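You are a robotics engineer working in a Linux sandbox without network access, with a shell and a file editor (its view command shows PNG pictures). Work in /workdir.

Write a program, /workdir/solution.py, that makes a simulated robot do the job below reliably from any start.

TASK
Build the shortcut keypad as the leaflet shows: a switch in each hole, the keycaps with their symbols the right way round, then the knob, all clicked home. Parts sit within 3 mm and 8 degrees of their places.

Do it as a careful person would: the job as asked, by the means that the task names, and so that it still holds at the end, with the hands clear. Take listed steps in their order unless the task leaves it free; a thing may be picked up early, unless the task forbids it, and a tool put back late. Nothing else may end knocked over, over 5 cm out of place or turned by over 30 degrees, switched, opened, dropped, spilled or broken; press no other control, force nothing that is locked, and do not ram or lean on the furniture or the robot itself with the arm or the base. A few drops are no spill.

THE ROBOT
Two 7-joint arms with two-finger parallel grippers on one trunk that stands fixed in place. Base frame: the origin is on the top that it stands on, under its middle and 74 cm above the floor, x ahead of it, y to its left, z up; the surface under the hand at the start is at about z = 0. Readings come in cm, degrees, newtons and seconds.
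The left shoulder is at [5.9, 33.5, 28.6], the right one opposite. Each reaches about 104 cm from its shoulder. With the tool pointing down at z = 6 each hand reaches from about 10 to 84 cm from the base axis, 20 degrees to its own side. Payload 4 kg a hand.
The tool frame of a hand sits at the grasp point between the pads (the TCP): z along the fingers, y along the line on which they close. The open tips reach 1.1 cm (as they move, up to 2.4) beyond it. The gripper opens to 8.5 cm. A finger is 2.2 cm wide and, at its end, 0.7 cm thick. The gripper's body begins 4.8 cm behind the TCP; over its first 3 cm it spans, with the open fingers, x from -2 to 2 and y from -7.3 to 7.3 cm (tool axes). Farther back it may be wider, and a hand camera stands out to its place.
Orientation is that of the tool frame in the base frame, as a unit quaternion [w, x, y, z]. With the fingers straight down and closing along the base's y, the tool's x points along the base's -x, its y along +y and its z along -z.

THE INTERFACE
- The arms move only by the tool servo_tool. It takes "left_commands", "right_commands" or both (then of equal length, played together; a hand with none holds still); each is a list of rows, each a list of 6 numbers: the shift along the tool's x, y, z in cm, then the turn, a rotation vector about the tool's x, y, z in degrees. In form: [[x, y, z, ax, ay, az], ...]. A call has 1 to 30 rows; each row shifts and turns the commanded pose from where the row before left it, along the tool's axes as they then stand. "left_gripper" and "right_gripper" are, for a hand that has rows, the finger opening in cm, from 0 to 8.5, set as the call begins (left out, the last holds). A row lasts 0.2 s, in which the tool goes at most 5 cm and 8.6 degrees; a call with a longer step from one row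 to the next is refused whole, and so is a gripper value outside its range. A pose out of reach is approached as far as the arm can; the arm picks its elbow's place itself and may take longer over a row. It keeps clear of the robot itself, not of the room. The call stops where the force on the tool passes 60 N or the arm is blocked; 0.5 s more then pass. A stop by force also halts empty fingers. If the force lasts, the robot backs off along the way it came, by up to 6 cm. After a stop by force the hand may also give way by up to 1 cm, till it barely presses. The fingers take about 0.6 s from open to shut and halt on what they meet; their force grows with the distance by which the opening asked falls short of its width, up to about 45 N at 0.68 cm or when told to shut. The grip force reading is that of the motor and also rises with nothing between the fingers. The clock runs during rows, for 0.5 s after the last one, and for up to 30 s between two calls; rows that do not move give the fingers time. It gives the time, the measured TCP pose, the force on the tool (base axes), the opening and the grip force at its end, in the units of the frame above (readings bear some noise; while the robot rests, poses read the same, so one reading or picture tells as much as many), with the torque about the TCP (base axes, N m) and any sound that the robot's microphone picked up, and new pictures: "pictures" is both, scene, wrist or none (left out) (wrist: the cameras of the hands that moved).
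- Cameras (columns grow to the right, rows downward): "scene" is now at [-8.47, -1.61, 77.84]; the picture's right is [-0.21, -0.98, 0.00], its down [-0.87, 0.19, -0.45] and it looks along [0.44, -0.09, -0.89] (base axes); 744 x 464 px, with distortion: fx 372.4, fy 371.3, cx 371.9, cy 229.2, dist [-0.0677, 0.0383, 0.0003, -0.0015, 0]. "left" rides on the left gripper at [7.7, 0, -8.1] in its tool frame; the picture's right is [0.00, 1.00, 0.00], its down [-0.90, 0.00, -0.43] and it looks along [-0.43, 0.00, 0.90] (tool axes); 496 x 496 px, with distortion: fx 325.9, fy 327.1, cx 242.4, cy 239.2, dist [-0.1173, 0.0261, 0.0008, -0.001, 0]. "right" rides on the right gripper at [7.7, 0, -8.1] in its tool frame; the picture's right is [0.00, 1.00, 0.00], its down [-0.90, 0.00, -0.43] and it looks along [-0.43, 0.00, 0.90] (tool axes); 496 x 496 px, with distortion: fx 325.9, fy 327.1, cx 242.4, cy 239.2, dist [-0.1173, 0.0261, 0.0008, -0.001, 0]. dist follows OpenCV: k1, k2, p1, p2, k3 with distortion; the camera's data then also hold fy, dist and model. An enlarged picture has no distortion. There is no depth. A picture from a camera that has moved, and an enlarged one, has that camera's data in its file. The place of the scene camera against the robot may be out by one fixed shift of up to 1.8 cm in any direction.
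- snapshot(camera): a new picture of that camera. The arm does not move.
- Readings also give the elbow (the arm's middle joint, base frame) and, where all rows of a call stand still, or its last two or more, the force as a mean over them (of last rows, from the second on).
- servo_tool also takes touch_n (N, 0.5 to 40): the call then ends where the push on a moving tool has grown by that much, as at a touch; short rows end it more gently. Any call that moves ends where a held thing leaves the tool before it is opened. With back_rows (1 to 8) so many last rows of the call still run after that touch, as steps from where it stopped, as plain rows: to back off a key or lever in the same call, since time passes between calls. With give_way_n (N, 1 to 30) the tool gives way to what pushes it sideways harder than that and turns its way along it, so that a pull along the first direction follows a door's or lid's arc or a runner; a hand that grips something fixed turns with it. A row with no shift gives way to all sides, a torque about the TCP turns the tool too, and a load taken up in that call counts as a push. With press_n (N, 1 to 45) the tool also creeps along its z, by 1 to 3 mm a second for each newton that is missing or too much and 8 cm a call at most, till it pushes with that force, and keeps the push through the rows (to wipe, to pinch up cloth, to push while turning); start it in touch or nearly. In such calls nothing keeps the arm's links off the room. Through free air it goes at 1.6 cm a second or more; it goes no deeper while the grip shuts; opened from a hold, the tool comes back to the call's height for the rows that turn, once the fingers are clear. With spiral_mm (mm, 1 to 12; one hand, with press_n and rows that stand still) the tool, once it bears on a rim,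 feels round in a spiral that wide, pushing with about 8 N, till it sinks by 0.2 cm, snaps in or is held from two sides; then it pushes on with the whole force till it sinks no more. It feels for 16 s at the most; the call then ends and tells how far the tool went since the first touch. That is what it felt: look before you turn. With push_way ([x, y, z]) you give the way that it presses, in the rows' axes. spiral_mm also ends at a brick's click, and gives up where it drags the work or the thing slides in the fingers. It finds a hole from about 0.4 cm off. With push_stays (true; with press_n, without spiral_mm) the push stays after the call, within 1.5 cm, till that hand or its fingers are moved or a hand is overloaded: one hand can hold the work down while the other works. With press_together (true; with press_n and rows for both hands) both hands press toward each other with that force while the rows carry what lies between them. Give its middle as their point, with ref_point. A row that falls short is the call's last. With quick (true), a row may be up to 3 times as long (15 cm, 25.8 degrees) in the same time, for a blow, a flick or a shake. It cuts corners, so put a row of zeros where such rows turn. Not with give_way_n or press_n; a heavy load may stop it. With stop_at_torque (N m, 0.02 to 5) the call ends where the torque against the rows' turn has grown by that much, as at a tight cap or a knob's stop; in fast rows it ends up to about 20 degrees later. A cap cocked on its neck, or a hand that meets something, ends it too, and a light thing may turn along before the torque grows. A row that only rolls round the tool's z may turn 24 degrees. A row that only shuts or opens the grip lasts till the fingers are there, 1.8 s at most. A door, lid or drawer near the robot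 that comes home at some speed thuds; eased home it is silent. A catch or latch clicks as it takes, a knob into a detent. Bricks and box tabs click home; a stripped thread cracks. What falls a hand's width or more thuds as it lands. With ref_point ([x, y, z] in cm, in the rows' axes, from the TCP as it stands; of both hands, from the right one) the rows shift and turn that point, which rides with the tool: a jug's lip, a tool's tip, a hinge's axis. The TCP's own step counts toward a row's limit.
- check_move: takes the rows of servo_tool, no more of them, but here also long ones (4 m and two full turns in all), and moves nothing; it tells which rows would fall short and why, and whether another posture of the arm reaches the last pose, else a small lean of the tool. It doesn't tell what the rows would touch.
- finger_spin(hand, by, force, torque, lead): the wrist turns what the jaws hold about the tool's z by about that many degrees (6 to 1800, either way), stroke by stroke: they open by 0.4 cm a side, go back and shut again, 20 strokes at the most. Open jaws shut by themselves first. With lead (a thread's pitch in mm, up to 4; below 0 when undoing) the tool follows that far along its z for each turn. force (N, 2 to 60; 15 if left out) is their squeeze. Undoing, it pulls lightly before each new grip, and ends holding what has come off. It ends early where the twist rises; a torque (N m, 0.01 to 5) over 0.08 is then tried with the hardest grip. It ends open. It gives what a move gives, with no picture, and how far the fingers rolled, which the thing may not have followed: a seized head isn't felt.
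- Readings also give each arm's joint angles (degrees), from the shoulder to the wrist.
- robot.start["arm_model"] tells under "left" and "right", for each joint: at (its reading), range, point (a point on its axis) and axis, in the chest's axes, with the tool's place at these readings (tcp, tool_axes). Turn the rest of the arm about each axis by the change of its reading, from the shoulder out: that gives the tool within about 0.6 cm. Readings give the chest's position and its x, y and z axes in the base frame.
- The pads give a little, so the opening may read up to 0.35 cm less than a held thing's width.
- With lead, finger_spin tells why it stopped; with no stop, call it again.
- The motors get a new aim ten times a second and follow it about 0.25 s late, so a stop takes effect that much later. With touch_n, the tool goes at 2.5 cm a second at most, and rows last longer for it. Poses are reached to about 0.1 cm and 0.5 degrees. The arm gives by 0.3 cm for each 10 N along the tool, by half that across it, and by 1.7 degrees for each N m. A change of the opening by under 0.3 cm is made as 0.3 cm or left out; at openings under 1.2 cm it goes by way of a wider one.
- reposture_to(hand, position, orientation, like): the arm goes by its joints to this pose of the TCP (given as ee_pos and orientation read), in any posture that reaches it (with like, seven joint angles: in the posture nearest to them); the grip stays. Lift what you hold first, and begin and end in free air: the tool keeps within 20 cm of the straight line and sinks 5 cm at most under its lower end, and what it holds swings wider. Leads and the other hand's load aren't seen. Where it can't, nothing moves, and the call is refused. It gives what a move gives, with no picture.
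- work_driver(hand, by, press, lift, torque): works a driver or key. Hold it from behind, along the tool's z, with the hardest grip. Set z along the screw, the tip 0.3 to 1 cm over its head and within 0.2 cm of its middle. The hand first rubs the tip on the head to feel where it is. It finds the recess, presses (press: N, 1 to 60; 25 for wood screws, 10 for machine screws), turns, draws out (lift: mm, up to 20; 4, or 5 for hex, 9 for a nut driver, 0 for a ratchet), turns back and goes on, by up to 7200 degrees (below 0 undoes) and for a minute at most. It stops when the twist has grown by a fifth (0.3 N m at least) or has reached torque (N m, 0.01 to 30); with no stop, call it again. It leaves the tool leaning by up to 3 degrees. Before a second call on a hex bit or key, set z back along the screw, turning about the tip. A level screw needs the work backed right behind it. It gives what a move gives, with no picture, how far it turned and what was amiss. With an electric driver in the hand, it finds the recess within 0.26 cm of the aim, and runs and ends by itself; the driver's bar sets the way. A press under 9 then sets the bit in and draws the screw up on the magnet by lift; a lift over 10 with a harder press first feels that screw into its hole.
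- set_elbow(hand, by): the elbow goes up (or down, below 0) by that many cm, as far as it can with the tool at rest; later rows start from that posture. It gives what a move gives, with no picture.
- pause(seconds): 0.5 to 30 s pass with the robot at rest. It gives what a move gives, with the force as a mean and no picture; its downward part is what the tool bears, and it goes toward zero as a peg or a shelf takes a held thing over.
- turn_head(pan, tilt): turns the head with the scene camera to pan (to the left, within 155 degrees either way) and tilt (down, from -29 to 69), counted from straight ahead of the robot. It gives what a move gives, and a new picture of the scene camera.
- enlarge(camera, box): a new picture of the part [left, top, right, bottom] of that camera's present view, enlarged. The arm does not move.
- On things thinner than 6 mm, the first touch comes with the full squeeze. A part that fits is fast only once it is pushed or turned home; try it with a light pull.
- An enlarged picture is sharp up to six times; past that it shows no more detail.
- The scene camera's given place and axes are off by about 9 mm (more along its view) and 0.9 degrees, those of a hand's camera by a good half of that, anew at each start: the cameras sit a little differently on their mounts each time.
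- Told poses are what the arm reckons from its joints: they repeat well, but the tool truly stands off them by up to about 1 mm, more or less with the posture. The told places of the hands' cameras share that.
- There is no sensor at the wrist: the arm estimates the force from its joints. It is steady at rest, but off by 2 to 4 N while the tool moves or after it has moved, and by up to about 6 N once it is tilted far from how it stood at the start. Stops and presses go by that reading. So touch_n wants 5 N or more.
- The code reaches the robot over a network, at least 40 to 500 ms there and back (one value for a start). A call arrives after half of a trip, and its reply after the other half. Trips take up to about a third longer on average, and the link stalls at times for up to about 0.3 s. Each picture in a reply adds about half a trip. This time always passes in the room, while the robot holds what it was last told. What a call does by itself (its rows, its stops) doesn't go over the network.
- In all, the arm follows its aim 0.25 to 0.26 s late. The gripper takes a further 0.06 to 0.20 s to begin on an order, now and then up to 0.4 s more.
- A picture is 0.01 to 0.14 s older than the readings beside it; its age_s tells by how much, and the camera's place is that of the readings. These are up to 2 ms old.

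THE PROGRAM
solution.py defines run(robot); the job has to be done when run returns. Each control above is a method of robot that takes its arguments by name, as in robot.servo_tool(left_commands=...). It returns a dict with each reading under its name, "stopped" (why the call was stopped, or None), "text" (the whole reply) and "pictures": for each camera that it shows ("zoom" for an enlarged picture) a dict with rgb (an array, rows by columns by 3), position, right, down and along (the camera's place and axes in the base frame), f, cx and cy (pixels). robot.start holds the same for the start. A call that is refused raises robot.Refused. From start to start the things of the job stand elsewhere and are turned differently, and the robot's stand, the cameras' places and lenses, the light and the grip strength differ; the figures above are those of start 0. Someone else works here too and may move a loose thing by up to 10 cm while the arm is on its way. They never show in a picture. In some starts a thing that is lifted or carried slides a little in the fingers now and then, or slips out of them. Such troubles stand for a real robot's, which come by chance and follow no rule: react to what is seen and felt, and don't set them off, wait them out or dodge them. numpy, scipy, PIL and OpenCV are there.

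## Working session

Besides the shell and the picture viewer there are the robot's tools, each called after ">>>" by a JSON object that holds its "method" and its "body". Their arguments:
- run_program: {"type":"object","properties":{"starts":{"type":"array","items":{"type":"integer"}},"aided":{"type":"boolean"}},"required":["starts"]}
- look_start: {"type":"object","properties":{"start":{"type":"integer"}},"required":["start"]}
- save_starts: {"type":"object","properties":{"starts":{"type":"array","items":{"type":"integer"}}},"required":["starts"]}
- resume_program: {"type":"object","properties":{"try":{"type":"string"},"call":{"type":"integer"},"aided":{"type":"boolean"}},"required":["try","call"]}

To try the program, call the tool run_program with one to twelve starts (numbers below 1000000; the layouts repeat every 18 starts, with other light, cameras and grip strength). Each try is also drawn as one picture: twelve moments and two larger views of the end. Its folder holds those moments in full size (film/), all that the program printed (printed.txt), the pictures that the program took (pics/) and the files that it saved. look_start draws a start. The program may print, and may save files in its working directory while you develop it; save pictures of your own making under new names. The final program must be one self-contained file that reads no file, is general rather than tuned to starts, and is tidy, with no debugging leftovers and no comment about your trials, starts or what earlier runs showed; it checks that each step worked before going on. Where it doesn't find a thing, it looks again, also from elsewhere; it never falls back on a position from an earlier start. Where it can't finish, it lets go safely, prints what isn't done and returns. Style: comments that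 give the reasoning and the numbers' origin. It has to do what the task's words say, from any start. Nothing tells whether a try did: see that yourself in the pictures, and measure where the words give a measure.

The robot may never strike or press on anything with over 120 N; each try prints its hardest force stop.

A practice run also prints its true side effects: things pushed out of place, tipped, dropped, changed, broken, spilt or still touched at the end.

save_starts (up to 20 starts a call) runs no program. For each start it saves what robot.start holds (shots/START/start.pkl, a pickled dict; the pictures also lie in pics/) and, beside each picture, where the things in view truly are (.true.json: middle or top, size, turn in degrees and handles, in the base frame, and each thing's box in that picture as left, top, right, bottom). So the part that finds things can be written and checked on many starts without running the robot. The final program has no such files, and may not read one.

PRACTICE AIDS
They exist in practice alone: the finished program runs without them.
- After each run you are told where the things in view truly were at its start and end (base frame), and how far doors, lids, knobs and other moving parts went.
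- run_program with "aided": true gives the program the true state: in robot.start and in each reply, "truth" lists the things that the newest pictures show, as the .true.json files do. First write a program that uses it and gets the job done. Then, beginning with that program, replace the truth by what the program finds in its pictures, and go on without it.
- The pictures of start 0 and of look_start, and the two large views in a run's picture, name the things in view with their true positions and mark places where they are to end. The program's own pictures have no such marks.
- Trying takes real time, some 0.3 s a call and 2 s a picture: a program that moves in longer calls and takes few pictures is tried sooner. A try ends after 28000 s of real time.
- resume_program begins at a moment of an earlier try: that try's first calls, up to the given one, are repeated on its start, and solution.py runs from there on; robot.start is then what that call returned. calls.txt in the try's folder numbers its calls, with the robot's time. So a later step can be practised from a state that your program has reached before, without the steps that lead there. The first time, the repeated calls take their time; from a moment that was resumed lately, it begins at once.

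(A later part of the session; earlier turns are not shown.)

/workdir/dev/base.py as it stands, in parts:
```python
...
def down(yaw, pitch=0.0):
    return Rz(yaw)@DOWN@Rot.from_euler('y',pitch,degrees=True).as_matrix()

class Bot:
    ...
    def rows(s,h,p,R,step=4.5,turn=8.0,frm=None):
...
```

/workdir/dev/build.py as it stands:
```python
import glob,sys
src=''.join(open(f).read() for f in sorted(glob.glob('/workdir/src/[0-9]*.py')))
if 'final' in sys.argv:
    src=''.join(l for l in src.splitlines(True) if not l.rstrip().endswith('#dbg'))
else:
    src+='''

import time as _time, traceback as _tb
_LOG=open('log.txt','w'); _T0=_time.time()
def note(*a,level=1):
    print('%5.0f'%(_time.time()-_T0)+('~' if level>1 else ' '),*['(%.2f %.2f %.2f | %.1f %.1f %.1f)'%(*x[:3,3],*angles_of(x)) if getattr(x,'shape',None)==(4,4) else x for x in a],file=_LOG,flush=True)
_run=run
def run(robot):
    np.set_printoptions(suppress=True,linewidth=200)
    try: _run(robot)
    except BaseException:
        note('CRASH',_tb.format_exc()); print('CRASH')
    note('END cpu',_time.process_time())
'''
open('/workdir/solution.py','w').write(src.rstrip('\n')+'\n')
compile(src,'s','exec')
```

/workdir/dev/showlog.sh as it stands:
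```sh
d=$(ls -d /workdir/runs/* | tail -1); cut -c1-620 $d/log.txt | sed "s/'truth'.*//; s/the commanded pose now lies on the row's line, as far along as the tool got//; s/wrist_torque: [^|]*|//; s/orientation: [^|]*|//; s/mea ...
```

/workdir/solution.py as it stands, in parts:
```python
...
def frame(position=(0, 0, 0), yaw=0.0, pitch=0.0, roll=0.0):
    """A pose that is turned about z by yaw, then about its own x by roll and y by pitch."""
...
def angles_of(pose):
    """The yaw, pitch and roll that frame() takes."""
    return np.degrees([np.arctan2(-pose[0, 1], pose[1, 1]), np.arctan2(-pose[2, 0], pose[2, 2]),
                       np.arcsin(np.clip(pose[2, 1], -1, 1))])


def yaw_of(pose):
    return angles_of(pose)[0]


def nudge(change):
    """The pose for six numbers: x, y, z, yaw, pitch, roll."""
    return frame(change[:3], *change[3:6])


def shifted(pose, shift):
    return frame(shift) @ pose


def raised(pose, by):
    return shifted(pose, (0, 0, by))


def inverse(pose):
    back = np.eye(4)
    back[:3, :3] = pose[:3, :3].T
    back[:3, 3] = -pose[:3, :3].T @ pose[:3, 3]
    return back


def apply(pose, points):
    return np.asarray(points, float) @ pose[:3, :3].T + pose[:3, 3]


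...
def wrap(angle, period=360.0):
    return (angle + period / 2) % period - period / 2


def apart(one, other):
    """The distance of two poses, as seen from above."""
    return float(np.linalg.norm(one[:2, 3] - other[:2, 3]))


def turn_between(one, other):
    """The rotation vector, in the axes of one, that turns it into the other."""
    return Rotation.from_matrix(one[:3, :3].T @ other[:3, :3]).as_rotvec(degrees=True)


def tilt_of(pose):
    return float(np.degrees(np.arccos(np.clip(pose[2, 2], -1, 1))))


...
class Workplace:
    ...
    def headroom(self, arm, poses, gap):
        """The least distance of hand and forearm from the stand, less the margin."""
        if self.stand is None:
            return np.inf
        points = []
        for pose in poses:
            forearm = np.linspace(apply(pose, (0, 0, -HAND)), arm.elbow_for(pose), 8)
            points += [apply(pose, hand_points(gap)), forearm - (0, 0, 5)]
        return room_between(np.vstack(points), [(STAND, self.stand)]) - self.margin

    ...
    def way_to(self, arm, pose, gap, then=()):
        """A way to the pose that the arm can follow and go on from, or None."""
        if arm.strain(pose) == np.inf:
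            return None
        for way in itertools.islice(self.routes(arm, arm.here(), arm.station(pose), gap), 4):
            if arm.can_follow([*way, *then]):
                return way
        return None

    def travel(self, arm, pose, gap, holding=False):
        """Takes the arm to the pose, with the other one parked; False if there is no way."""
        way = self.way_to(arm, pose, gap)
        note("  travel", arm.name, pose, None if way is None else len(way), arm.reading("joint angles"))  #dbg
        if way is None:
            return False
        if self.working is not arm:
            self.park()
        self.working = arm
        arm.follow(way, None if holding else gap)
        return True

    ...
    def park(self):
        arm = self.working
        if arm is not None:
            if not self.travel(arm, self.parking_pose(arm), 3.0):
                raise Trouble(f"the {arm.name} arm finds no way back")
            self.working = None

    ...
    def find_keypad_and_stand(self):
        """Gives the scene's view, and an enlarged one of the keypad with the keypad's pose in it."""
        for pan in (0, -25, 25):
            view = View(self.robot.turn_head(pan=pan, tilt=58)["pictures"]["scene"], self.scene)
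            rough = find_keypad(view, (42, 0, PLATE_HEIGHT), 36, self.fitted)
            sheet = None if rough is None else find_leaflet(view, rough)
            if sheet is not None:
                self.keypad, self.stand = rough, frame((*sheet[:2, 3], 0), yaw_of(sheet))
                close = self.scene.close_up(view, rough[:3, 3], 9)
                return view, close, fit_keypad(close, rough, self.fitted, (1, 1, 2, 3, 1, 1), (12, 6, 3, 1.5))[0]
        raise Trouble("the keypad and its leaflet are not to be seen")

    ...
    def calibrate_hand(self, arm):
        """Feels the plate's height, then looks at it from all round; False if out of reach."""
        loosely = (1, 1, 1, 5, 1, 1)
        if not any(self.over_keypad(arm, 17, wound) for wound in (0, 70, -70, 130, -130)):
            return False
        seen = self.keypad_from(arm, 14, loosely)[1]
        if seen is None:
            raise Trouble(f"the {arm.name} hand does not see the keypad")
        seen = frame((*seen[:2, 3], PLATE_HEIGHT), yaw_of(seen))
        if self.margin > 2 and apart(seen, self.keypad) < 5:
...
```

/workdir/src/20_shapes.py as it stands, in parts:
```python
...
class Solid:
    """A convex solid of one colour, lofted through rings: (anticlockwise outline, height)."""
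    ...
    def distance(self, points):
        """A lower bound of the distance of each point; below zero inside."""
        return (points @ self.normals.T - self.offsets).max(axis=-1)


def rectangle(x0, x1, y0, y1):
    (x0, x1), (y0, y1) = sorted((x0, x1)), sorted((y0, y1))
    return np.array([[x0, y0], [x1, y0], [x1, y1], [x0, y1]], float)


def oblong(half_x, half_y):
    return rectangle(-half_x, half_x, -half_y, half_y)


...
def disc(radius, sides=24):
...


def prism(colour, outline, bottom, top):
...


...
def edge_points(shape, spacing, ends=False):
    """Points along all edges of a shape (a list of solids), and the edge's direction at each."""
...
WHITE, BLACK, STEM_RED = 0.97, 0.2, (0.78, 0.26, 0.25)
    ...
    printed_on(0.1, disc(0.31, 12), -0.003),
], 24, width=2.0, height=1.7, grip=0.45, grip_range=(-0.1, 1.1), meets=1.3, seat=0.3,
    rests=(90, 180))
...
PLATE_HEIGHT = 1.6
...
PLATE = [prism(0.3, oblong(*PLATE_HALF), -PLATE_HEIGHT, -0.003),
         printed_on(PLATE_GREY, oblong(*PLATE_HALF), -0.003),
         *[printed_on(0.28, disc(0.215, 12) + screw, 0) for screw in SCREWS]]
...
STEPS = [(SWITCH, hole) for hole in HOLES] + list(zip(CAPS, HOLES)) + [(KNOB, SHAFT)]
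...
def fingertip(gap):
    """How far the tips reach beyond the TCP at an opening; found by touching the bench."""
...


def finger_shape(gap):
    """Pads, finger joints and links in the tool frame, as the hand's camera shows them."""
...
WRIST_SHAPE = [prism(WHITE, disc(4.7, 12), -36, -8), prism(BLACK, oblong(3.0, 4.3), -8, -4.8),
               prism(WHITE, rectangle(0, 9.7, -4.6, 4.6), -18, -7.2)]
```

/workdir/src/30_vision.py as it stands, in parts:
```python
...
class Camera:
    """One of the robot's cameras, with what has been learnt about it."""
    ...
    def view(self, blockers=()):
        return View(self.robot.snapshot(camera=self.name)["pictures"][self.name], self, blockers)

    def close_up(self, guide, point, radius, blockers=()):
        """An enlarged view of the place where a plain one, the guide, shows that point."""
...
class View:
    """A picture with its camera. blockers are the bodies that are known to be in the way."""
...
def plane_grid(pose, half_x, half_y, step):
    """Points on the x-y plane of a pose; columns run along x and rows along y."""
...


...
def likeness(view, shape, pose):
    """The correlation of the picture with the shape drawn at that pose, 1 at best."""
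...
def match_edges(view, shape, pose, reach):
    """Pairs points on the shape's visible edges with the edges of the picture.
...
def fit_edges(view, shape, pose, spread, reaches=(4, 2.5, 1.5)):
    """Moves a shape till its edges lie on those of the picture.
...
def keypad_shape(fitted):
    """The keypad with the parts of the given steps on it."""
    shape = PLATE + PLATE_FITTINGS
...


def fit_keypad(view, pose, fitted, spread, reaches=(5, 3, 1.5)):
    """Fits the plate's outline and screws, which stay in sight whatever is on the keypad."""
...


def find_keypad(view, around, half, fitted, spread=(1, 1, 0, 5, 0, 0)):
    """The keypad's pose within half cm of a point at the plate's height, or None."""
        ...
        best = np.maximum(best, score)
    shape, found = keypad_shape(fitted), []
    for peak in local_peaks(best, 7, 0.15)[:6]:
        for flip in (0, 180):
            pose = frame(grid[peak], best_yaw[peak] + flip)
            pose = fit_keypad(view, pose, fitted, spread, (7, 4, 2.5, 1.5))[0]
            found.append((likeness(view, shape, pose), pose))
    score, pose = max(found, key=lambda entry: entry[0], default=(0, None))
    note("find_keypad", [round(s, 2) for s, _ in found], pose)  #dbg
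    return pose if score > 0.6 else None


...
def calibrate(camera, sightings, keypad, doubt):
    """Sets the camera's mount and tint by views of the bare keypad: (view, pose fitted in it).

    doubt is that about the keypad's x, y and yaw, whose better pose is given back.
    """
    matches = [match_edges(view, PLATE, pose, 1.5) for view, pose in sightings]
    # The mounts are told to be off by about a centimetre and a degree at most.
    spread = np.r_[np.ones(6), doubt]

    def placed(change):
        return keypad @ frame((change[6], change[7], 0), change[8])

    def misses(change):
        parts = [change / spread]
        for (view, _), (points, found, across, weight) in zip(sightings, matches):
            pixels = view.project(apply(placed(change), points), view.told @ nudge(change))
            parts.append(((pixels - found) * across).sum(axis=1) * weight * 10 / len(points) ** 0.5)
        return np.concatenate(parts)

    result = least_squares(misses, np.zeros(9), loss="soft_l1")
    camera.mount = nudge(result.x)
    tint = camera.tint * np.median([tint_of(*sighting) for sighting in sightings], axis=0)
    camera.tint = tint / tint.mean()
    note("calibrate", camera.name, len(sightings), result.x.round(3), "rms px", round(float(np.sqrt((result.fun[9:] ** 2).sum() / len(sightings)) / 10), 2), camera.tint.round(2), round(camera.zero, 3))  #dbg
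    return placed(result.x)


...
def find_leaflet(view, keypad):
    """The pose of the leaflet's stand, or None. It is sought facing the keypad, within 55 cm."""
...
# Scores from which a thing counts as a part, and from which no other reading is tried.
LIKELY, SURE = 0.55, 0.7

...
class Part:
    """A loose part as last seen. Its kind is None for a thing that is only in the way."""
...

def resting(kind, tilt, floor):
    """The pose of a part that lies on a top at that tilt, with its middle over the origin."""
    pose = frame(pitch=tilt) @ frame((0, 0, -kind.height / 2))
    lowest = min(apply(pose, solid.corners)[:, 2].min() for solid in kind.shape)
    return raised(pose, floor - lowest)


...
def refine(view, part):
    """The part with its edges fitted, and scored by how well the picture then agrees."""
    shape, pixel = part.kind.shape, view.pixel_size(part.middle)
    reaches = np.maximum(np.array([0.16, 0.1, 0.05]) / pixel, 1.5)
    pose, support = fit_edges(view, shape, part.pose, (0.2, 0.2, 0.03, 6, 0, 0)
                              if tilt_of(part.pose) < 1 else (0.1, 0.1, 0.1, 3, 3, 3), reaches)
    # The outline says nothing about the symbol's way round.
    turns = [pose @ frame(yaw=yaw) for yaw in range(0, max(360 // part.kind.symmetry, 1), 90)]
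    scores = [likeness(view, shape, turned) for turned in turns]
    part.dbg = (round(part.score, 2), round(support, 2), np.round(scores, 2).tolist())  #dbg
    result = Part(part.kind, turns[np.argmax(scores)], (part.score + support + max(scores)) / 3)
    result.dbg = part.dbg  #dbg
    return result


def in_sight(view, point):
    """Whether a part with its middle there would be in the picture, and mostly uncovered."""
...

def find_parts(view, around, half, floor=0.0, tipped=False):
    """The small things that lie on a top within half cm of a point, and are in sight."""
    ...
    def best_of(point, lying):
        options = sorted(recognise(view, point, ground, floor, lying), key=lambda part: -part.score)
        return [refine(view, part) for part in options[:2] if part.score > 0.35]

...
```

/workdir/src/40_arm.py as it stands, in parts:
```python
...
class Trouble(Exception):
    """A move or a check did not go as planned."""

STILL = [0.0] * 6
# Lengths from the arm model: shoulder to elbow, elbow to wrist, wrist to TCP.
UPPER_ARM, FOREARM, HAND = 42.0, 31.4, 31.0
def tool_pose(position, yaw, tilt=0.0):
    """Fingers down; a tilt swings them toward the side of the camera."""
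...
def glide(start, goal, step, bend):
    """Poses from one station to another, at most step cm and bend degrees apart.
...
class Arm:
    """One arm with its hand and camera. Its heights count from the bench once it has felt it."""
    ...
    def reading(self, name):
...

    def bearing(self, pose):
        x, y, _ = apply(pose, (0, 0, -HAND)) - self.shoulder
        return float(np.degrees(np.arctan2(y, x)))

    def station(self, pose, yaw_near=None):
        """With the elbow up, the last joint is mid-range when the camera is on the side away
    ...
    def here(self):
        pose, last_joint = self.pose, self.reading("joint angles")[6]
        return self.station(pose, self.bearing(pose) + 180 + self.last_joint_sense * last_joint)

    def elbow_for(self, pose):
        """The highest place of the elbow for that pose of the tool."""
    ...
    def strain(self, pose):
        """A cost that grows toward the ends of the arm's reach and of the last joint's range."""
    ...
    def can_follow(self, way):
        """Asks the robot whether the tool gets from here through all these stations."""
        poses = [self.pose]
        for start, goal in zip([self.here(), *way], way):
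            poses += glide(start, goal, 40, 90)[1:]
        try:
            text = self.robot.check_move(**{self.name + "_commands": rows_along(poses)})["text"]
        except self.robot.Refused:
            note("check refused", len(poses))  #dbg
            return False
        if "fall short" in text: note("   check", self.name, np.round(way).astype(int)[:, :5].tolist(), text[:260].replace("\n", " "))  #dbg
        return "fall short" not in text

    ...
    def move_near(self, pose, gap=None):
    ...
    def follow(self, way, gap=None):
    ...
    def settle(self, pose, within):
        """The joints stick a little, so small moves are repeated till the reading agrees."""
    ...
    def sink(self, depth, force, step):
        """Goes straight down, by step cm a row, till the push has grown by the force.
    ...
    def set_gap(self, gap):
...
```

```bash
cd /workdir && python - <<'E'
s=open('src/30_vision.py').read()
s=s.replace("LIKELY, SURE = 0.55, 0.7","LIKELY, SURE = 0.68, 0.77")
s=s.replace("if part.score > 0.35]","if part.score > 0.28]")
s=s.replace("""    matches = [match_edges(view, PLATE, pose, 1.5) for view, pose in sightings]
""","""    # The plate's outline looks the same after half a turn.
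    sightings = [(view, pose @ frame(yaw=0 if pose[:2, 0] @ keypad[:2, 0] > 0 else 180))
                 for view, pose in sightings]
    matches = [match_edges(view, PLATE, pose, 1.5) for view, pose in sightings]
""")
s=s.replace("return pose if score > 0.6 else None","return pose if score > 0.5 else None")
s=s.replace("""    note("find_keypad", [round(s, 2) for s, _ in found], pose)  #dbg""","""    note("find_keypad", sorted([round(s, 2) for s, _ in found])[::-1][:4], pose)  #dbg""")
s=s.replace("max(360 // part.kind.symmetry, 1)","360 // part.kind.symmetry")
open('src/30_vision.py','w').write(s)
s=open('src/20_shapes.py').read()
s=s.replace("], 24, width=2.0","], 360, width=2.0")
open('src/20_shapes.py','w').write(s)
s=open('src/40_arm.py').read()
s=s.replace("text[:260].replace","text[28:150].replace")
open('src/40_arm.py','w').write(s)
E
cat > src/50_job.py <<'E'
# ------------------------------------------------------------------------------ the workplace

# The leaflet's stand, upright in the frame of the sheet's lower edge.
STAND = [Solid(WHITE, (rectangle(-21.5, 21.5, -0.5, 20), -0.3),
               (rectangle(-21.5, 21.5, 14.8, 20), 26.3))]
UNKNOWN_THING = [prism(BLACK, disc(1.2, 12), 0, 1.7)]
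KEYPAD_BLOCK = [PLATE[0], prism(BLACK, oblong(6.3, 2.7), 0, 2.0)]
OVERHEAD = 33.0     # TCP height at which the fingertips pass 4 cm over the stand
CARRY = 4.4         # a carried part clears the keys by 0.8 cm, and has no far way to fall
WINDINGS = (0, 70, -70, 130, -130)


@functools.lru_cache(maxsize=None)
def hand_points(gap):
    return np.vstack([edge_points(finger_shape(gap), 0.5, ends=True)[0],
                      edge_points(WRIST_SHAPE, 2.5, ends=True)[0]])


def room_between(points, bodies):
    return min((solid.distance(apply(inverse(pose), points)).min()
                for shape, pose in bodies for solid in shape), default=np.inf)


class Workplace:
    """What is known about the bench, how it is found out, and how the arms get about."""

    def __init__(self, robot):
        self.robot = robot
        self.scene = Camera(robot, "scene")
        self.arms = [Arm(robot, "left"), Arm(robot, "right")]
        self.working = None     # the one arm that is not parked
        self.keypad = None
        self.stand = None
        self.margin = 5.0       # kept from the stand; the scene camera starts out up to 4 cm off
        self.loose = []         # the things that lie about
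        self.fitted = []        # the steps that are done

    # Getting about

    def headroom(self, arm, poses, gap):
        """The least distance of hand and forearm from the stand, less the margin."""
        points = []
        for pose in poses:
            forearm = np.linspace(apply(pose, (0, 0, -HAND)), arm.elbow_for(pose), 8)
            points += [apply(pose, hand_points(gap)), forearm - (0, 0, 5)]
        return room_between(np.vstack(points), [(STAND, self.stand)]) - self.margin

    def routes(self, arm, start, goal, gap):
        """Ways between two stations that keep off the stand, the plainest first."""
        def via(place, height):
            at = [np.r_[place, height, station[3], 180, 0] for station in (start, goal)]
            return [[(at[0] + at[1]) / 2, goal], [*at, goal]]

        low = max(min(start[2], goal[2]), CARRY + 2.6)
        over = [np.r_[end[:2], max(OVERHEAD, end[2]), end[3:]] for end in (start, goal)]
        in_the_open = (32, 0)
        least = min(0, self.headroom(arm, [nudge(start)], gap))
        for way in ([goal], *via(self.keypad[:2, 3], low), *via(in_the_open, low), [*over, goal],
                    *via(in_the_open, OVERHEAD)):
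            poses = [pose for leg in zip([start, *way], way) for pose in glide(*leg, 3, 15)[1:]]
            if self.headroom(arm, poses, gap) >= least:
                yield way

    def engage(self, arm):
        if self.working is not arm:
            self.park()

    def way_to(self, arm, pose, gap, then=()):
        """A way to the pose that the arm can follow and go on from, or None."""
        if arm.strain(pose) == np.inf:
            return None
        self.engage(arm)
        for way in itertools.islice(self.routes(arm, arm.here(), arm.station(pose), gap), 4):
            if arm.can_follow([*way, *then]):
                return way
        return None

    def travel(self, arm, pose, gap=None):
        """Takes the arm to the pose, with the other one parked; False if there is no way."""
        way = self.way_to(arm, pose, round(arm.gap, 1) if gap is None else gap)
        note("  travel", arm.name, pose, None if way is None else len(way), arm.reading("joint angles"), level=2)  #dbg
        if way is not None:
            self.working = arm
            arm.follow(way, gap)
        return way is not None

    def hover(self, arm, point, wound, gap):
        """Goes there, fingers down, with the last joint about so far from mid-range."""
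        yaw = arm.bearing(tool_pose(point, 0)) + 180 + wound
        return self.travel(arm, tool_pose(point, yaw), gap)

    def hover_anyhow(self, arm, point, gap):
        return any(self.hover(arm, point, wound, gap) for wound in WINDINGS)

    def parking_pose(self, arm):
        """Ahead of the shoulder and higher than the stand, where the arm hides nothing."""
        return tool_pose((45, np.sign(arm.shoulder[1]) * 43, 38), 180)

    def park(self):
        arm = self.working
        if arm is not None:
            if not self.travel(arm, self.parking_pose(arm), 3.0):
                raise Trouble(f"the {arm.name} arm finds no way back")
            self.working = None

    # Getting to know the cameras

    def prepare(self):
        for arm in self.arms:
            # The hands may start next to the stand, so they first go straight up.
            arm.move_near(raised(arm.pose, 38 - arm.pose[2, 3]))
            arm.follow([arm.station(self.parking_pose(arm))])
        for view in self.scene_views():
            self.keypad = find_keypad(view, (42, 0, PLATE_HEIGHT), 36, [])
            self.stand = None if self.keypad is None else find_leaflet(view, self.keypad)
            if self.stand is not None:
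                break
        else:
            raise Trouble("the keypad and its leaflet are not to be seen")
        self.arms = [arm for arm in self.arms if self.calibrate_hand(arm)]
        if not self.arms:
            raise Trouble("neither hand gets a good view of the keypad")
        self.park()
        self.calibrate_scene()

    def scene_views(self):
        """The bench from the head's usual direction and, if asked for more, from two others."""
        for pan in (0, -25, 25):
            yield View(self.robot.turn_head(pan=pan, tilt=58)["pictures"]["scene"], self.scene)

    def calibrate_hand(self, arm):
        """Feels the plate's height, then looks at it from all round; False if out of reach."""
        loosely = (1, 1, 1, 5, 1, 1)
        if not self.hover_anyhow(arm, raised(self.keypad, 17)[:3, 3], 0.0):
            return False
        seen = find_keypad(arm.view(), self.keypad[:3, 3], 14, [], loosely)
        if seen is None:
            return False
        seen = frame((*seen[:2, 3], PLATE_HEIGHT), yaw_of(seen))
        if self.margin > 2 and apart(seen, self.keypad) < 5:
            # The scene camera's error is common to the keypad and the stand.
            self.stand, self.margin = shifted(self.stand, (seen - self.keypad)[:3, 3]), 2.0
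        self.keypad = seen
        if not self.hover_anyhow(arm, raised(seen, 5.5)[:3, 3], 0.0):
            return False
        arm.move_near(raised(arm.pose, -2.2))
        if not arm.sink(2.0, 6, 0.1)[0]:
            return False
        arm.camera.zero += arm.pose[2, 3] - fingertip(0) - PLATE_HEIGHT
        arm.move_near(raised(arm.pose, 3.5))
        sightings = []
        for wound, *offset in ((0, 0, 0, 6), (80, 0, 0, 6), (40, 3, 3, 13), (-40, -3, -3, 13),
                               (-80, 0, 0, 6), (-130, 0, 0, 8)):
            if len(sightings) < 5 and self.hover(arm, seen[:3, 3] + offset, wound, 0.0):
                view = arm.view()
                pose = find_keypad(view, seen[:3, 3], 2, [], loosely)
                if pose is not None and apart(pose, seen) < 2.5:
                    sightings.append((view, pose))
        if len(sightings) < 3:
            return False
        self.keypad = calibrate(arm.camera, sightings, seen, (2, 2, 5))
        note("keypad", self.keypad)  #dbg
        return True

    def calibrate_scene(self):
        """Sets the scene camera by the keypad as the hands know it, then finds the stand anew."""
        view = next(self.scene_views())
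        rough = find_keypad(view, self.keypad[:3, 3], 4, [])
        if rough is not None and apart(rough, self.keypad) < 5:
            close = self.scene.close_up(view, rough[:3, 3], 9)
            pose = fit_keypad(close, rough, [], (1, 1, 2, 3, 1, 1), (12, 6, 3, 1.5))[0]
            calibrate(self.scene, [(close, pose)], self.keypad, (0.02, 0.02, 0.1))
            stand = find_leaflet(View(view.picture, self.scene), self.keypad)
            if stand is not None:
                self.stand, self.margin = stand, 1.2

    # Looking

    def big_things(self):
        return [(STAND, self.stand), (keypad_shape(self.fitted), self.keypad)]

    def take_stock(self, view, around, half, tipped):
        """Replaces what was known within half cm of a point by what the view shows there."""
        view.blockers += self.big_things()
        found = find_parts(view, around, half, tipped=tipped)
        self.loose = found + [
            old for old in self.loose
            if all(np.linalg.norm(old.middle - new.middle) > 1.6 for new in found)
            and not (np.abs(old.middle - around)[:2].max() < half - 0.5 and in_sight(view, old.middle))]
        return found

    def survey(self, view, tipped):
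        """Goes through the bench round the keypad in tiles that are enlarged about 3.5 times."""
        for x, y in itertools.product((13, 42, 71), (-31, 0, 31)):
            middle = np.array([x, y, 0.8])
            self.take_stock(self.scene.close_up(view, middle, 16.5), middle, 16, tipped)
        note("survey", [(p.kind.name[:3], p.middle[:2].round().astype(int).tolist(), round(p.score, 2), round(tilt_of(p.pose))) for p in self.loose if p.kind])  #dbg

    def refit_keypad(self, arm):
        """Measures the keypad with the hand's camera; gives the view, or None if it is gone."""
        view, closely = arm.view(), (0.3, 0.3, 0.03, 2, 0, 0)
        level = frame((*self.keypad[:2, 3], PLATE_HEIGHT), yaw_of(self.keypad))
        pose, support = fit_keypad(view, level, self.fitted, closely)
        score = likeness(view, keypad_shape(self.fitted), pose)
        note("  keypad fit", pose, round(support, 2), round(score, 2))  #dbg
        if support < 0.5 or score < 0.7:
            pose = find_keypad(view, level[:3, 3], 12, self.fitted)
            if pose is None or likeness(view, keypad_shape(self.fitted), pose) < 0.7:
                return None
        self.keypad = pose
        return view

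    def seek_keypad(self):
        """After the keypad has been moved: finds it with the scene camera."""
        self.park()
        for view in self.scene_views():
            view.blockers = [(STAND, self.stand)]
            pose = find_keypad(view, self.keypad[:3, 3], 20, self.fitted)
            if pose is not None:
                self.keypad = pose
                return
        raise Trouble("the keypad is not to be seen")

    def search(self, kind):
        """Looks for a kind of part: with the head from three sides, then with a hand from above."""
        def found():
            return any(part.kind is kind for part in self.loose)

        self.park()
        for turn, view in enumerate(self.scene_views()):
            self.survey(view, tipped=turn > 0 or bool(self.fitted))
            if found():
                return
        places = plane_grid(frame((*self.keypad[:2, 3], 18)), 36, 36, 18).reshape(-1, 3)
        for place in sorted(places, key=lambda place: np.linalg.norm(place - self.keypad[:3, 3])):
            arms = sorted(self.arms, key=lambda arm: np.linalg.norm(place - arm.shoulder))
            arm = next((arm for arm in arms if self.hover(arm, place, 0, 6.0)), None)
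            if arm is not None:
                self.take_stock(arm.view(), apply(arm.pose, (6, 0, 0)), 14, tipped=True)
                if found():
                    return
        raise Trouble(f"the {kind.name} is not to be found")


E
cat > src/60_build.py <<'E'
# --------------------------------------------------------------------------------- building

@dataclass(eq=False)
class Plan:
    """One carry: home to the keypad, or to a free spot from where the part can be gripped better."""
    arm: Arm
    part: Part
    grip: np.ndarray        # the tool's pose as it grips
    release: np.ndarray     # and as it lets go
    home: bool
    cost: float

    @property
    def opening(self):
        return self.part.kind.width + 1.0

    @property
    def lookout(self):
        """From 6 cm over the grip, the part is in the middle of the picture and clear of the tips."""
        tipped = tilt_of(self.part.pose) > 10
        return raised(grip_pose(self.part, yaw_of(self.grip), 0) if tipped else self.grip, 6)


def grip_pose(part, yaw, tilt):
    """With a tilt, the tips' low corner goes down to the part's foot, 0.5 cm short of its middle."""
    height = part.kind.grip if tilt == 0 else 0.12 + 1.1 * abs(np.sin(np.radians(tilt)))
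    tips = frame((*part.middle[:2], lowest(part.kind, part.pose) + height), yaw)
    return tips @ tool_pose((-np.clip(tilt / 36, -0.55, 0.55), 0, 0), 0, tilt) @ frame((0, 0, -fingertip(0)))


def grips(part, tilts):
    """Grips with the pads flat on two sides, each with the tool's tilt for setting the part down.

    A part that has tipped over is swung back by up to 90 degrees. At a tilt of -40 the camera
    is still 1.5 cm over the bench.
    """
    yaw, lean = yaw_of(part.pose), tilt_of(part.pose)
    if lean > 10:
        other = min(lean, 90) - 40
        return [(grip_pose(part, yaw, other), -40), (grip_pose(part, yaw + 180, -40), other)]
    turns = range(0, 360, 90 if part.kind.symmetry <= 4 else 30)
    return [(grip_pose(part, yaw + turn, tilt), tilt) for turn in turns for tilt in tilts]


class Builder(Workplace):
    """Takes the parts to the keypad one by one."""

    def __init__(self, robot):
        super().__init__(robot)
        self.vacated = []       # where parts have lain, the bench is known to be flat and free
        self.carried = None     # the kind of part in the working hand, and its pose in the tool frame

    # Planning

    def awkwardness(self, arm, pose, part):
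        """A cost for having the open hand at that pose; infinite if it would touch something."""
        gap = part.kind.width + 1.0
        cost = arm.strain(pose) + arm.strain(raised(pose, 6)) / 2
        if cost == np.inf:
            return cost
        headroom = self.headroom(arm, [pose, raised(pose, 6)], gap)
        points = apply(pose, hand_points(gap))
        points = points[points[:, 2] < 4.5]
        near = [other for other in self.loose if other is not part and apart(other.pose, pose) < 14]
        room = room_between(points, [(KEYPAD_BLOCK, self.keypad)]
                            + [(other.kind.shape, other.pose) for other in near if other.kind])
        # An unknown thing may be no more than a mark on the mat.
        doubt = room_between(points, [(UNKNOWN_THING, other.pose) for other in near if not other.kind])
        if headroom < 0 or room < -0.1:
            return np.inf
        return cost + 40 * max(3 - headroom, 0) + 400 * max(0.5 - room, 0) + 150 * (doubt < 0)

    def plans_home(self, arm, part, place):
        """Between the keys there is room only for fingers that close across the rows."""
        kind = part.kind
        for grip, _ in grips(part, [0]) if tilt_of(part.pose) < 10 else []:
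            cost = self.awkwardness(arm, grip, part)
            for turn in (0, 180) if cost < np.inf else ():
                tips = (*place, kind.seat + kind.grip + fingertip(0))
                release = self.keypad @ tool_pose(tips, turn)
                askew = wrap(yaw_of(part.pose) - yaw_of(grip) + turn, 360 / kind.symmetry)
                if abs(askew) < 1 and self.headroom(arm, [release], kind.width + 1.0) > 0:
                    swing = abs(arm.station(release)[3] - arm.station(grip)[3])
                    yield Plan(arm, part, grip, release, True, cost + arm.strain(release) + swing / 2)

    def plans_aside(self, arm, part, place):
        """For a part that lies too far, too near, hemmed in or tipped over."""
        spots = sorted(self.free_spots(part), key=lambda spot: np.linalg.norm(spot - self.keypad[:2, 3]))
        spots = spots[:4] + [part.middle[:2]]
        onward = {}
        for grip, tilt in grips(part, (0, 12, -12, 24, -24, 36, -36)):
            cost = self.awkwardness(arm, grip, part) + 4 * abs(tilt)
            if cost == np.inf:
                continue
            for (index, spot), turn in itertools.product(enumerate(spots), range(0, 360, 90)):
                held = inverse(grip) @ part.pose
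                release = set_down_pose(part.kind, held, spot, yaw_of(self.keypad) + turn, tilt)
                after = Part(part.kind, release @ held, part.score)
                key = index, round(yaw_of(after.pose) - yaw_of(self.keypad)) % (360 // part.kind.symmetry)
                if key not in onward:
                    onward[key] = self.cost_from(after, part, place)
                swing = abs(arm.station(release)[3] - arm.station(grip)[3])
                yield Plan(arm, part, grip, release, False,
                           cost + onward[key] + self.awkwardness(arm, release, part) + swing / 2)

    def cost_from(self, after, part, place):
        """What it would cost to take the part home once it lay like that."""
        if tilt_of(after.pose) > 25:
            return 0.0
        upright = Part(part.kind, frame((*after.middle[:2], 0), yaw_of(after.pose)), part.score)
        known, self.loose = self.loose, [other for other in self.loose if other is not part]
        costs = [plan.cost for arm in self.arms for plan in self.plans_home(arm, upright, place)]
        self.loose = known
        return min(costs, default=np.inf)

    def free_spots(self, part=None):
        others = [other for other in self.loose if other is not part]
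        return [spot for spot in self.vacated
                if all(np.linalg.norm(spot - other.middle[:2]) > 3.4 for other in others)
                and room_between([(*spot, 0.5)], [(KEYPAD_BLOCK, self.keypad)]) > 2]

    def choose(self, arms, parts, place):
        """The cheapest plan that the robot can follow from where it stands, or None."""
        def cost(plan):
            way = plan.arm.station(plan.lookout) - plan.arm.here()
            return (plan.cost + np.linalg.norm(way[:3]) + abs(way[3]) / 4
                    + 100 * (plan.arm is not self.working) + 1000 * max(SURE - plan.part.score, 0))

        for planner in (self.plans_home, self.plans_aside):
            plans = [plan for arm in arms for part in parts for plan in planner(arm, part, place)]
            for plan in sorted((plan for plan in plans if plan.cost < np.inf), key=cost)[:16]:
                arm, gap = plan.arm, plan.opening
                lifted, over = (arm.station(raised(pose, CARRY)) for pose in (plan.grip, plan.release))
                carry = next(self.routes(arm, lifted, over, gap), None)
                if carry is not None and self.way_to(arm, plan.lookout, gap, [
                        lifted, arm.station(plan.grip), lifted, *carry, arm.station(plan.release)]):
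                    note("plan", arm.name, plan.part.kind.name, plan.part.pose, "grip", plan.grip, "to", plan.release, "home" if plan.home else "aside", round(plan.cost))  #dbg
                    return plan
        return None

    # Carrying

    def approach(self, kind, place):
        """Chooses a part, looks at it from close by, and plans again by what is seen there."""
        if all(part.kind is not kind for part in self.loose):
            self.search(kind)
        plan = self.choose(self.arms, [part for part in self.loose if part.kind is kind], place)
        if plan is None:
            self.loose = [part for part in self.loose if part.kind is not kind]
            raise Trouble(f"there is no way to grip the {kind.name} and take it home")
        arm, expected = plan.arm, plan.part
        self.go(arm, plan.lookout, plan.opening)
        self.loose.remove(expected)
        found = self.take_stock(arm.view(), expected.middle, 11, tipped=False)
        parts = [part for part in found if part.kind is kind and apart(part.pose, expected.pose) < 2.5]
        if not parts or parts[0].score < SURE:
            found = self.take_stock(arm.view(), expected.middle, 11, tipped=True)
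            parts = [part for part in found if part.kind is kind and apart(part.pose, expected.pose) < 2.5]
        note("  seen", [(p.kind.name[:3], p.middle[:2].round(1).tolist(), round(p.score, 2)) for p in found if p.kind], [p.dbg for p in parts])  #dbg
        plan = self.choose([arm], parts, place)
        if plan is None:
            raise Trouble(f"the {kind.name} does not lie as expected")
        return plan

    def go(self, arm, pose, gap=None):
        if not self.travel(arm, pose, gap):
            raise Trouble(f"the {arm.name} arm finds no way")

    def pick(self, plan):
        arm, part = plan.arm, plan.part
        self.go(arm, raised(plan.grip, CARRY), plan.opening)
        arm.settle(raised(plan.grip, CARRY), 0.15)
        if arm.sink(CARRY - 0.5, 10, 0.45)[0]:
            raise Trouble("the fingers met something on the way down")
        arm.settle(plan.grip, 0.08)
        arm.set_gap(0)
        note("  gripped", arm.pose, arm.gap, arm.reading("grip_force"), arm.reading("force"))  #dbg
        if not -0.2 < arm.gap - part.kind.width < 0.25:
            raise Trouble(f"the fingers did not get the {part.kind.name}")
        held = inverse(arm.pose) @ part.pose
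        self.carried = part.kind, held
        self.loose.remove(part)
        self.vacated.append(part.middle[:2])
        arm.move_near(raised(arm.pose, CARRY))

    def measure_held(self, arm):
        """Where the part truly is in the fingers; it may have slid since it was gripped."""
        kind, held = self.carried
        if arm.gap < kind.width - 0.5:
            raise Trouble(f"the {kind.name} has slipped out")
        view = arm.camera.close_up(arm.guide, arm.held_in_guide, 2.6, [arm.fingers])

        def fitted_from(x, z, pitch, spread):
            start = arm.pose @ frame((x, 0, z + 2), pitch=pitch) @ frame((0, 0, -2)) @ held
            pose, support = fit_edges(view, kind.shape, start, spread, (20, 10, 5, 2.5))
            return (support + likeness(view, kind.shape, pose)) / 2, pose

        score, pose = fitted_from(0, 0, 0, (0.3, 0.3, 0.1, 1, 1, 1))
        note("  held", (inverse(arm.pose) @ pose)[:3, 3].round(3), angles_of(frame(pitch=180) @ inverse(arm.pose) @ pose).round(1), "moved", (inverse(arm.pose) @ pose - held)[:3, 3].round(2), round(score, 2), arm.gap)  #dbg
        if score < 0.65:
            tries = itertools.product((-0.4, 0, 0.4), (0, 0.35, 0.7), (-15, 0, 15))
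            score, pose = max((fitted_from(*start, (0.3, 0.3, 0.3, 8, 8, 8)) for start in tries),
                              key=lambda entry: entry[0])
            note("  held, wide", (inverse(arm.pose) @ pose)[:3, 3].round(3), angles_of(frame(pitch=180) @ inverse(arm.pose) @ pose).round(1), round(score, 2))  #dbg
        if score < 0.55:
            raise Trouble(f"the {kind.name} is not to be made out in the fingers")
        self.carried = kind, inverse(arm.pose) @ pose
        return self.carried[1]

    def set_down(self, arm, release):
        """Lowers the part till it or a fingertip touches the bench, and lets go."""
        kind, held = self.carried
        self.go(arm, raised(release, CARRY))
        arm.sink(CARRY - 1.2, 10, 0.45)[0] or arm.sink(1.8, 7, 0.1)
        self.loose.append(Part(kind, arm.pose @ held, LIKELY))
        self.let_go(arm)
        self.take_stock(arm.view(), self.loose[-1].middle, 6, tipped=True)

    def let_go(self, arm):
        """Opens by only 0.3 cm a side, as a key may be next to the fingers, and goes up."""
        arm.set_gap(min(max(arm.gap, 1.4) + 0.65, 8.5))
        self.carried = None
        arm.move_near(raised(arm.pose, 6))

    # Joining

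    def line_up(self, arm, place):
        """Measures part and keypad from one posture; gives the tool's pose with the part home."""
        for _ in range(3):
            kind, held = self.carried[0], self.measure_held(arm)
            if self.refit_keypad(arm) is None:
                raise KeypadMoved()
            on_keypad = inverse(self.keypad) @ arm.pose @ held
            # The fingers close across the rows, and the part is squared up with the keypad.
            yaw = yaw_of(on_keypad) - wrap(yaw_of(inverse(self.keypad) @ arm.pose), 180)
            yaw -= wrap(yaw, 360 / kind.symmetry)
            home = self.keypad @ frame((*place, kind.seat), yaw) @ inverse(held)
            tips = (inverse(held) @ frame((0, 0, fingertip(0))))[:3, 3]
            if (not kind.grip_range[0] < tips[2] < kind.grip_range[1] or tilt_of(home) < 173
                    or np.abs(tips[:2]).max() > 0.45):
                raise Trouble(f"the {kind.name} sits badly in the fingers")
            if apart(home, arm.pose) < 1.5 and abs(turn_between(home, arm.pose)[2]) < 15:
                return home
            self.go(arm, raised(home, CARRY - PLATE_HEIGHT - kind.seat))
        raise Trouble("the keypad does not stay in its place")

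    def insert(self, arm, place):
        kind = self.carried[0]
        lead_in = kind.meets - kind.seat
        for attempt in range(4):
            home = self.line_up(arm, place)
            arm.move_near(raised(home, lead_in + 0.5))
            arm.settle(raised(home, lead_in + 0.2), 0.035)
            note("  hover", (arm.pose - home)[:3, 3].round(2), turn_between(home, arm.pose).round(1))  #dbg
            clicked = arm.sink(lead_in + 0.8, 7, 0.1)[1]
            note("  touch", (arm.pose - home)[:3, 3].round(2), turn_between(home, arm.pose).round(1), arm.reading("force"))  #dbg
            # A part that has entered meets its catch 0.12 cm short of home; a rim is higher.
            if clicked or arm.pose[2, 3] - home[2, 3] < (0.12 + lead_in) / 2:
                break
            arm.move_near(raised(arm.pose, 1.2))
        else:
            raise Trouble(f"the {kind.name} does not go in")
        for force in (20, 30, 40):
            clicked = clicked or arm.sink(2.4, force, 0.1)[1]
        note("  pressed", clicked, (arm.pose - home)[:3, 3].round(2), arm.reading("force"), arm.gap)  #dbg
        self.let_go(arm)
        return clicked

    def is_home(self, view, kind, place):
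        """Whether the view shows that part at its place, the right way round."""
        others = [step for step in self.fitted if step != (kind, place)]
        view = copy.copy(view)
        view.blockers = view.blockers + [(keypad_shape(others), self.keypad)]
        part = refine(view, Part(kind, self.keypad @ frame((*place, kind.seat)), 1.0))
        on_keypad = inverse(self.keypad) @ part.pose
        note("  home?", kind.name, (on_keypad[:3, 3] - (*place, kind.seat)).round(2), round(yaw_of(on_keypad), 1), part.dbg)  #dbg
        return (part.score > 0.8 and np.linalg.norm(on_keypad[:2, 3] - place) < 0.25
                and abs(wrap(yaw_of(on_keypad), 360 / kind.symmetry)) < 8)

    def fit(self, kind, place):
        """Carries one part; gives whether that has done the step."""
        plan = self.approach(kind, place)
        arm = plan.arm
        self.pick(plan)
        if not plan.home:
            self.set_down(arm, plan.release)
            return False
        self.go(arm, raised(plan.release, CARRY - PLATE_HEIGHT - kind.seat))
        clicked = self.insert(arm, place)
        view = self.refit_keypad(arm)
        return view is not None and self.is_home(view, kind, place) and clicked

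    def recover(self):
        """Empties the working hand, and looks at what lies under it."""
        arm = self.working
        if arm is None:
            return
        if self.carried is not None and arm.gap > 0.9:
            arm.move_near(raised(arm.pose, max(CARRY + 2.6 - arm.pose[2, 3], 0)))
            kind, held = self.carried
            spots = sorted(self.free_spots(), key=lambda spot: np.linalg.norm(spot - arm.pose[:2, 3]))
            for spot, turn in itertools.product(spots, (0, 90, -90, 180)):
                release = set_down_pose(kind, held, spot, yaw_of(arm.pose) + turn, angles_of(arm.pose)[1] - 180)
                if (self.awkwardness(arm, release, Part(kind, None, 0)) < np.inf
                        and self.way_to(arm, raised(release, CARRY), 3.0, [arm.station(release)])):
                    return self.set_down(arm, release)
        self.let_go(arm)
        self.take_stock(arm.view(), arm.pose[:3, 3], 12, tipped=True)

    def build(self):
        self.prepare()
        for kind, place in STEPS:
            note("=== step", len(self.fitted), kind.name)  #dbg
            for _ in range(8):
                try:
                    if self.fit(kind, place):
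                        break
                except Trouble as trouble:
                    note("TROUBLE", repr(trouble))  #dbg
                    self.recover()
                    if isinstance(trouble, KeypadMoved):
                        self.seek_keypad()
            else:
                raise Trouble(f"the {kind.name} could not be fitted")
            self.fitted.append((kind, place))


E
cat > src/90_run.py <<'E'
def run(robot):
    builder = Builder(robot)
    try:
        builder.build()
        builder.park()
    except Trouble as trouble:
        print(trouble, len(builder.fitted))
E
python - <<'E'
s=open('/workdir/src/40_arm.py').read()
s=s.replace('''STILL = [0.0] * 6''','''class KeypadMoved(Trouble):
    """The keypad is no longer in sight of the hand."""


STILL = [0.0] * 6''')
s=s.replace('''    def bearing(self, pose):''','''    def view(self):
        return self.camera.view([self.fingers])

    def bearing(self, pose):''')
open('/workdir/src/40_arm.py','w').write(s)
s=open('/workdir/src/30_vision.py').read()
s=s.replace('''def resting(kind, tilt, floor):''','''def lowest(kind, pose):
    return min(apply(pose, solid.corners)[:, 2].min() for solid in kind.shape)


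def resting(kind, tilt, floor):''')
s=s.replace('''    lowest = min(apply(pose, solid.corners)[:, 2].min() for solid in kind.shape)
    return raised(pose, floor - lowest)''','''    return raised(pose, floor - lowest(kind, pose))''')
open('/workdir/src/30_vision.py','w').write(s)
s=open('/workdir/src/60_build.py').read()
s=s.replace('''class Builder(Workplace):''','''def set_down_pose(kind, held, spot, yaw, tilt):
    """The tool's pose, at that yaw and tilt, with which the held part rests on the spot."""
    tool = tool_pose((0, 0, 0), yaw, tilt)
    middle = apply(tool @ held, (0, 0, kind.height / 2))
    return shifted(tool, (*(spot - middle[:2]), -lowest(kind, tool @ held)))


class Builder(Workplace):''')
open('/workdir/src/60_build.py','w').write(s)
s=open('/workdir/dev/build.py').read()
s=s.replace("    print('%5.0f'","    if level<3: print('%5.0f'")
open('/workdir/dev/build.py','w').write(s)
E
cd /workdir && python dev/build.py && python -m pyflakes solution.py 2>/dev/null
```

```text
(no output)
```

>>> {"method": "run_program", "body": {"starts": [0,1]}}

```text
start 0: the program ran to its end; ended at 495 s after 440 calls; force stops 6, the hardest at 597 N; side effects: none; picture: runs/010_start0/film.png
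truly, at the start (base frame, cm): shortcut keypad middle [23.8, 0.8, 1.5], turned 93.0 degrees; key mechanism middle [24.6, 13.2, 0.8], turned -131.0 degrees; key mechanism middle [41.3, 22.2, 0.8], turned -110.0 degrees; key mechanism middle [36.6, 8.7, 0.8], turned -99.0 degrees; key mechanism middle [30.4, 18.4, 0.8], turned 95.0 degrees; key mechanism middle [7.3, 14.6, 0.8], turned 55.0 degrees; key mechanism middle [24.6, 22.3, 0.8], turned 50.0 degrees; key mechanism middle [11.2, 15.0, 0.8], turned -124.0 degrees; key mechanism middle [39.6, 14.4, 0.8], turned -4.0 degrees; key mechanism middle [27.9, 35.8, 0.8], turned -140.0 degrees; red keycap middle [36.6, -21.2, 0.6], turned -140.0 degrees; green keycap middle [23.4, -24.2, 0.6], turned 91.0 degrees; yellow keycap middle [33.1, -10.2, 0.6], turned 1.0 degrees; black keycap middle [32.5, -0.5, 0.6], turned -78.0 degrees; blue keycap middle [37.0, 0.6, 0.6], turned -71.0 degrees; white keycap middle [48.2, -19.1, 0.6], turned 148.0 degrees
truly, at the end (base frame, cm): shortcut keypad middle [23.8, 0.8, 1.5], turned 93.0 degrees; key mechanism middle [21.8, 5.5, 1.9], turned -177.0 degrees; key mechanism middle [21.9, 3.1, 1.9], turned -87.0 degrees; key mechanism middle [22.2, -1.7, 1.9], turned -86.0 degrees; key mechanism middle [22.1, 0.7, 1.9], turned 93.0 degrees; key mechanism middle [25.7, -3.9, 1.9], turned 93.0 degrees; key mechanism middle [36.5, 9.0, 0.8], turned 94.0 degrees; key mechanism middle [49.5, 24.9, 0.8], turned -111.0 degrees; key mechanism middle [22.3, -4.1, 1.9], turned 3.0 degrees; key mechanism middle [27.9, 35.8, 0.8], turned -140.0 degrees; red keycap middle [36.6, -21.2, 0.6], turned -140.0 degrees; green keycap middle [23.4, -24.2, 0.6], turned 91.0 degrees; yellow keycap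 middle [33.1, -10.2, 0.6], turned 1.0 degrees; black keycap middle [32.5, -0.5, 0.6], turned -78.0 degrees; blue keycap middle [37.0, 0.6, 0.6], turned -71.0 degrees; white keycap middle [48.2, -19.1, 0.6], turned 148.0 degrees
the switch could not be fitted 5

start 1: the program ran to its end; ended at 1207 s after 922 calls; force stops 0; side effects: none; picture: runs/010_start1/film.png
truly, at the start (base frame, cm): shortcut keypad middle [43.5, -5.2, 1.5], turned -3.0 degrees; key mechanism middle [43.6, 5.7, 0.8], turned 117.0 degrees; key mechanism middle [44.2, -23.0, 0.8], turned -117.0 degrees; key mechanism middle [38.3, -12.7, 0.8], turned -179.0 degrees; key mechanism middle [53.3, -12.6, 0.8], turned -47.0 degrees; key mechanism middle [17.1, -10.0, 0.8], turned 138.0 degrees; key mechanism middle [26.7, 0.4, 0.8], turned 43.0 degrees; key mechanism middle [15.5, 9.8, 0.8], turned -69.0 degrees; key mechanism middle [14.4, -15.2, 0.8], turned 44.0 degrees; key mechanism middle [38.3, 4.7, 0.8], turned 43.0 degrees; red keycap middle [67.0, -15.2, 0.6], turned -22.0 degrees; green keycap middle [76.7, -6.7, 0.6], turned 82.0 degrees; yellow keycap middle [67.7, 1.9, 0.6], turned -67.0 degrees; black keycap middle [53.8, -7.8, 0.6], turned 65.0 degrees; blue keycap middle [54.6, -2.9, 0.6], turned 77.0 degrees; white keycap middle [72.9, 12.8, 0.6], turned -94.0 degrees
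truly, at the end (base frame, cm): shortcut keypad middle [43.5, -5.3, 1.5], turned -3.0 degrees; key mechanism middle [41.1, -3.5, 1.9], turned 87.0 degrees; key mechanism middle [43.5, -3.6, 1.9], turned -93.0 degrees; key mechanism middle [38.7, -3.4, 1.9], turned 177.0 degrees; key mechanism middle [45.9, -3.7, 1.9], turned -3.0 degrees; key mechanism middle [41.0, -6.9, 1.9], turned 177.0 degrees; key mechanism middle [38.6, -6.8, 1.9], turned 87.0 degrees; key mechanism middle [48.3, -3.8, 1.9], turned -93.0 degrees; key mechanism middle [43.4, -7.0, 1.9], turned 87.0 degrees; key mechanism middle [45.8, -7.1, 1.9], turned -3.0 degrees; red keycap middle [67.0, -15.2, 0.6], turned -22.0 degrees; green keycap middle [76.7, -6.7, 0.6], turned 82.0 degrees; yellow keycap middle [67.7, 1.9, 0.6], turned -67.0 degrees; black keycap middle [53.8, -7.8, 0.6], turned 65.0 degrees; blue keycap middle [54.6, -2.9, 0.6], turned 77.0 degrees; white keycap middle [72.9, 12.8, 0.6], turned -94.0 degrees
the switch could not be fitted 8
```

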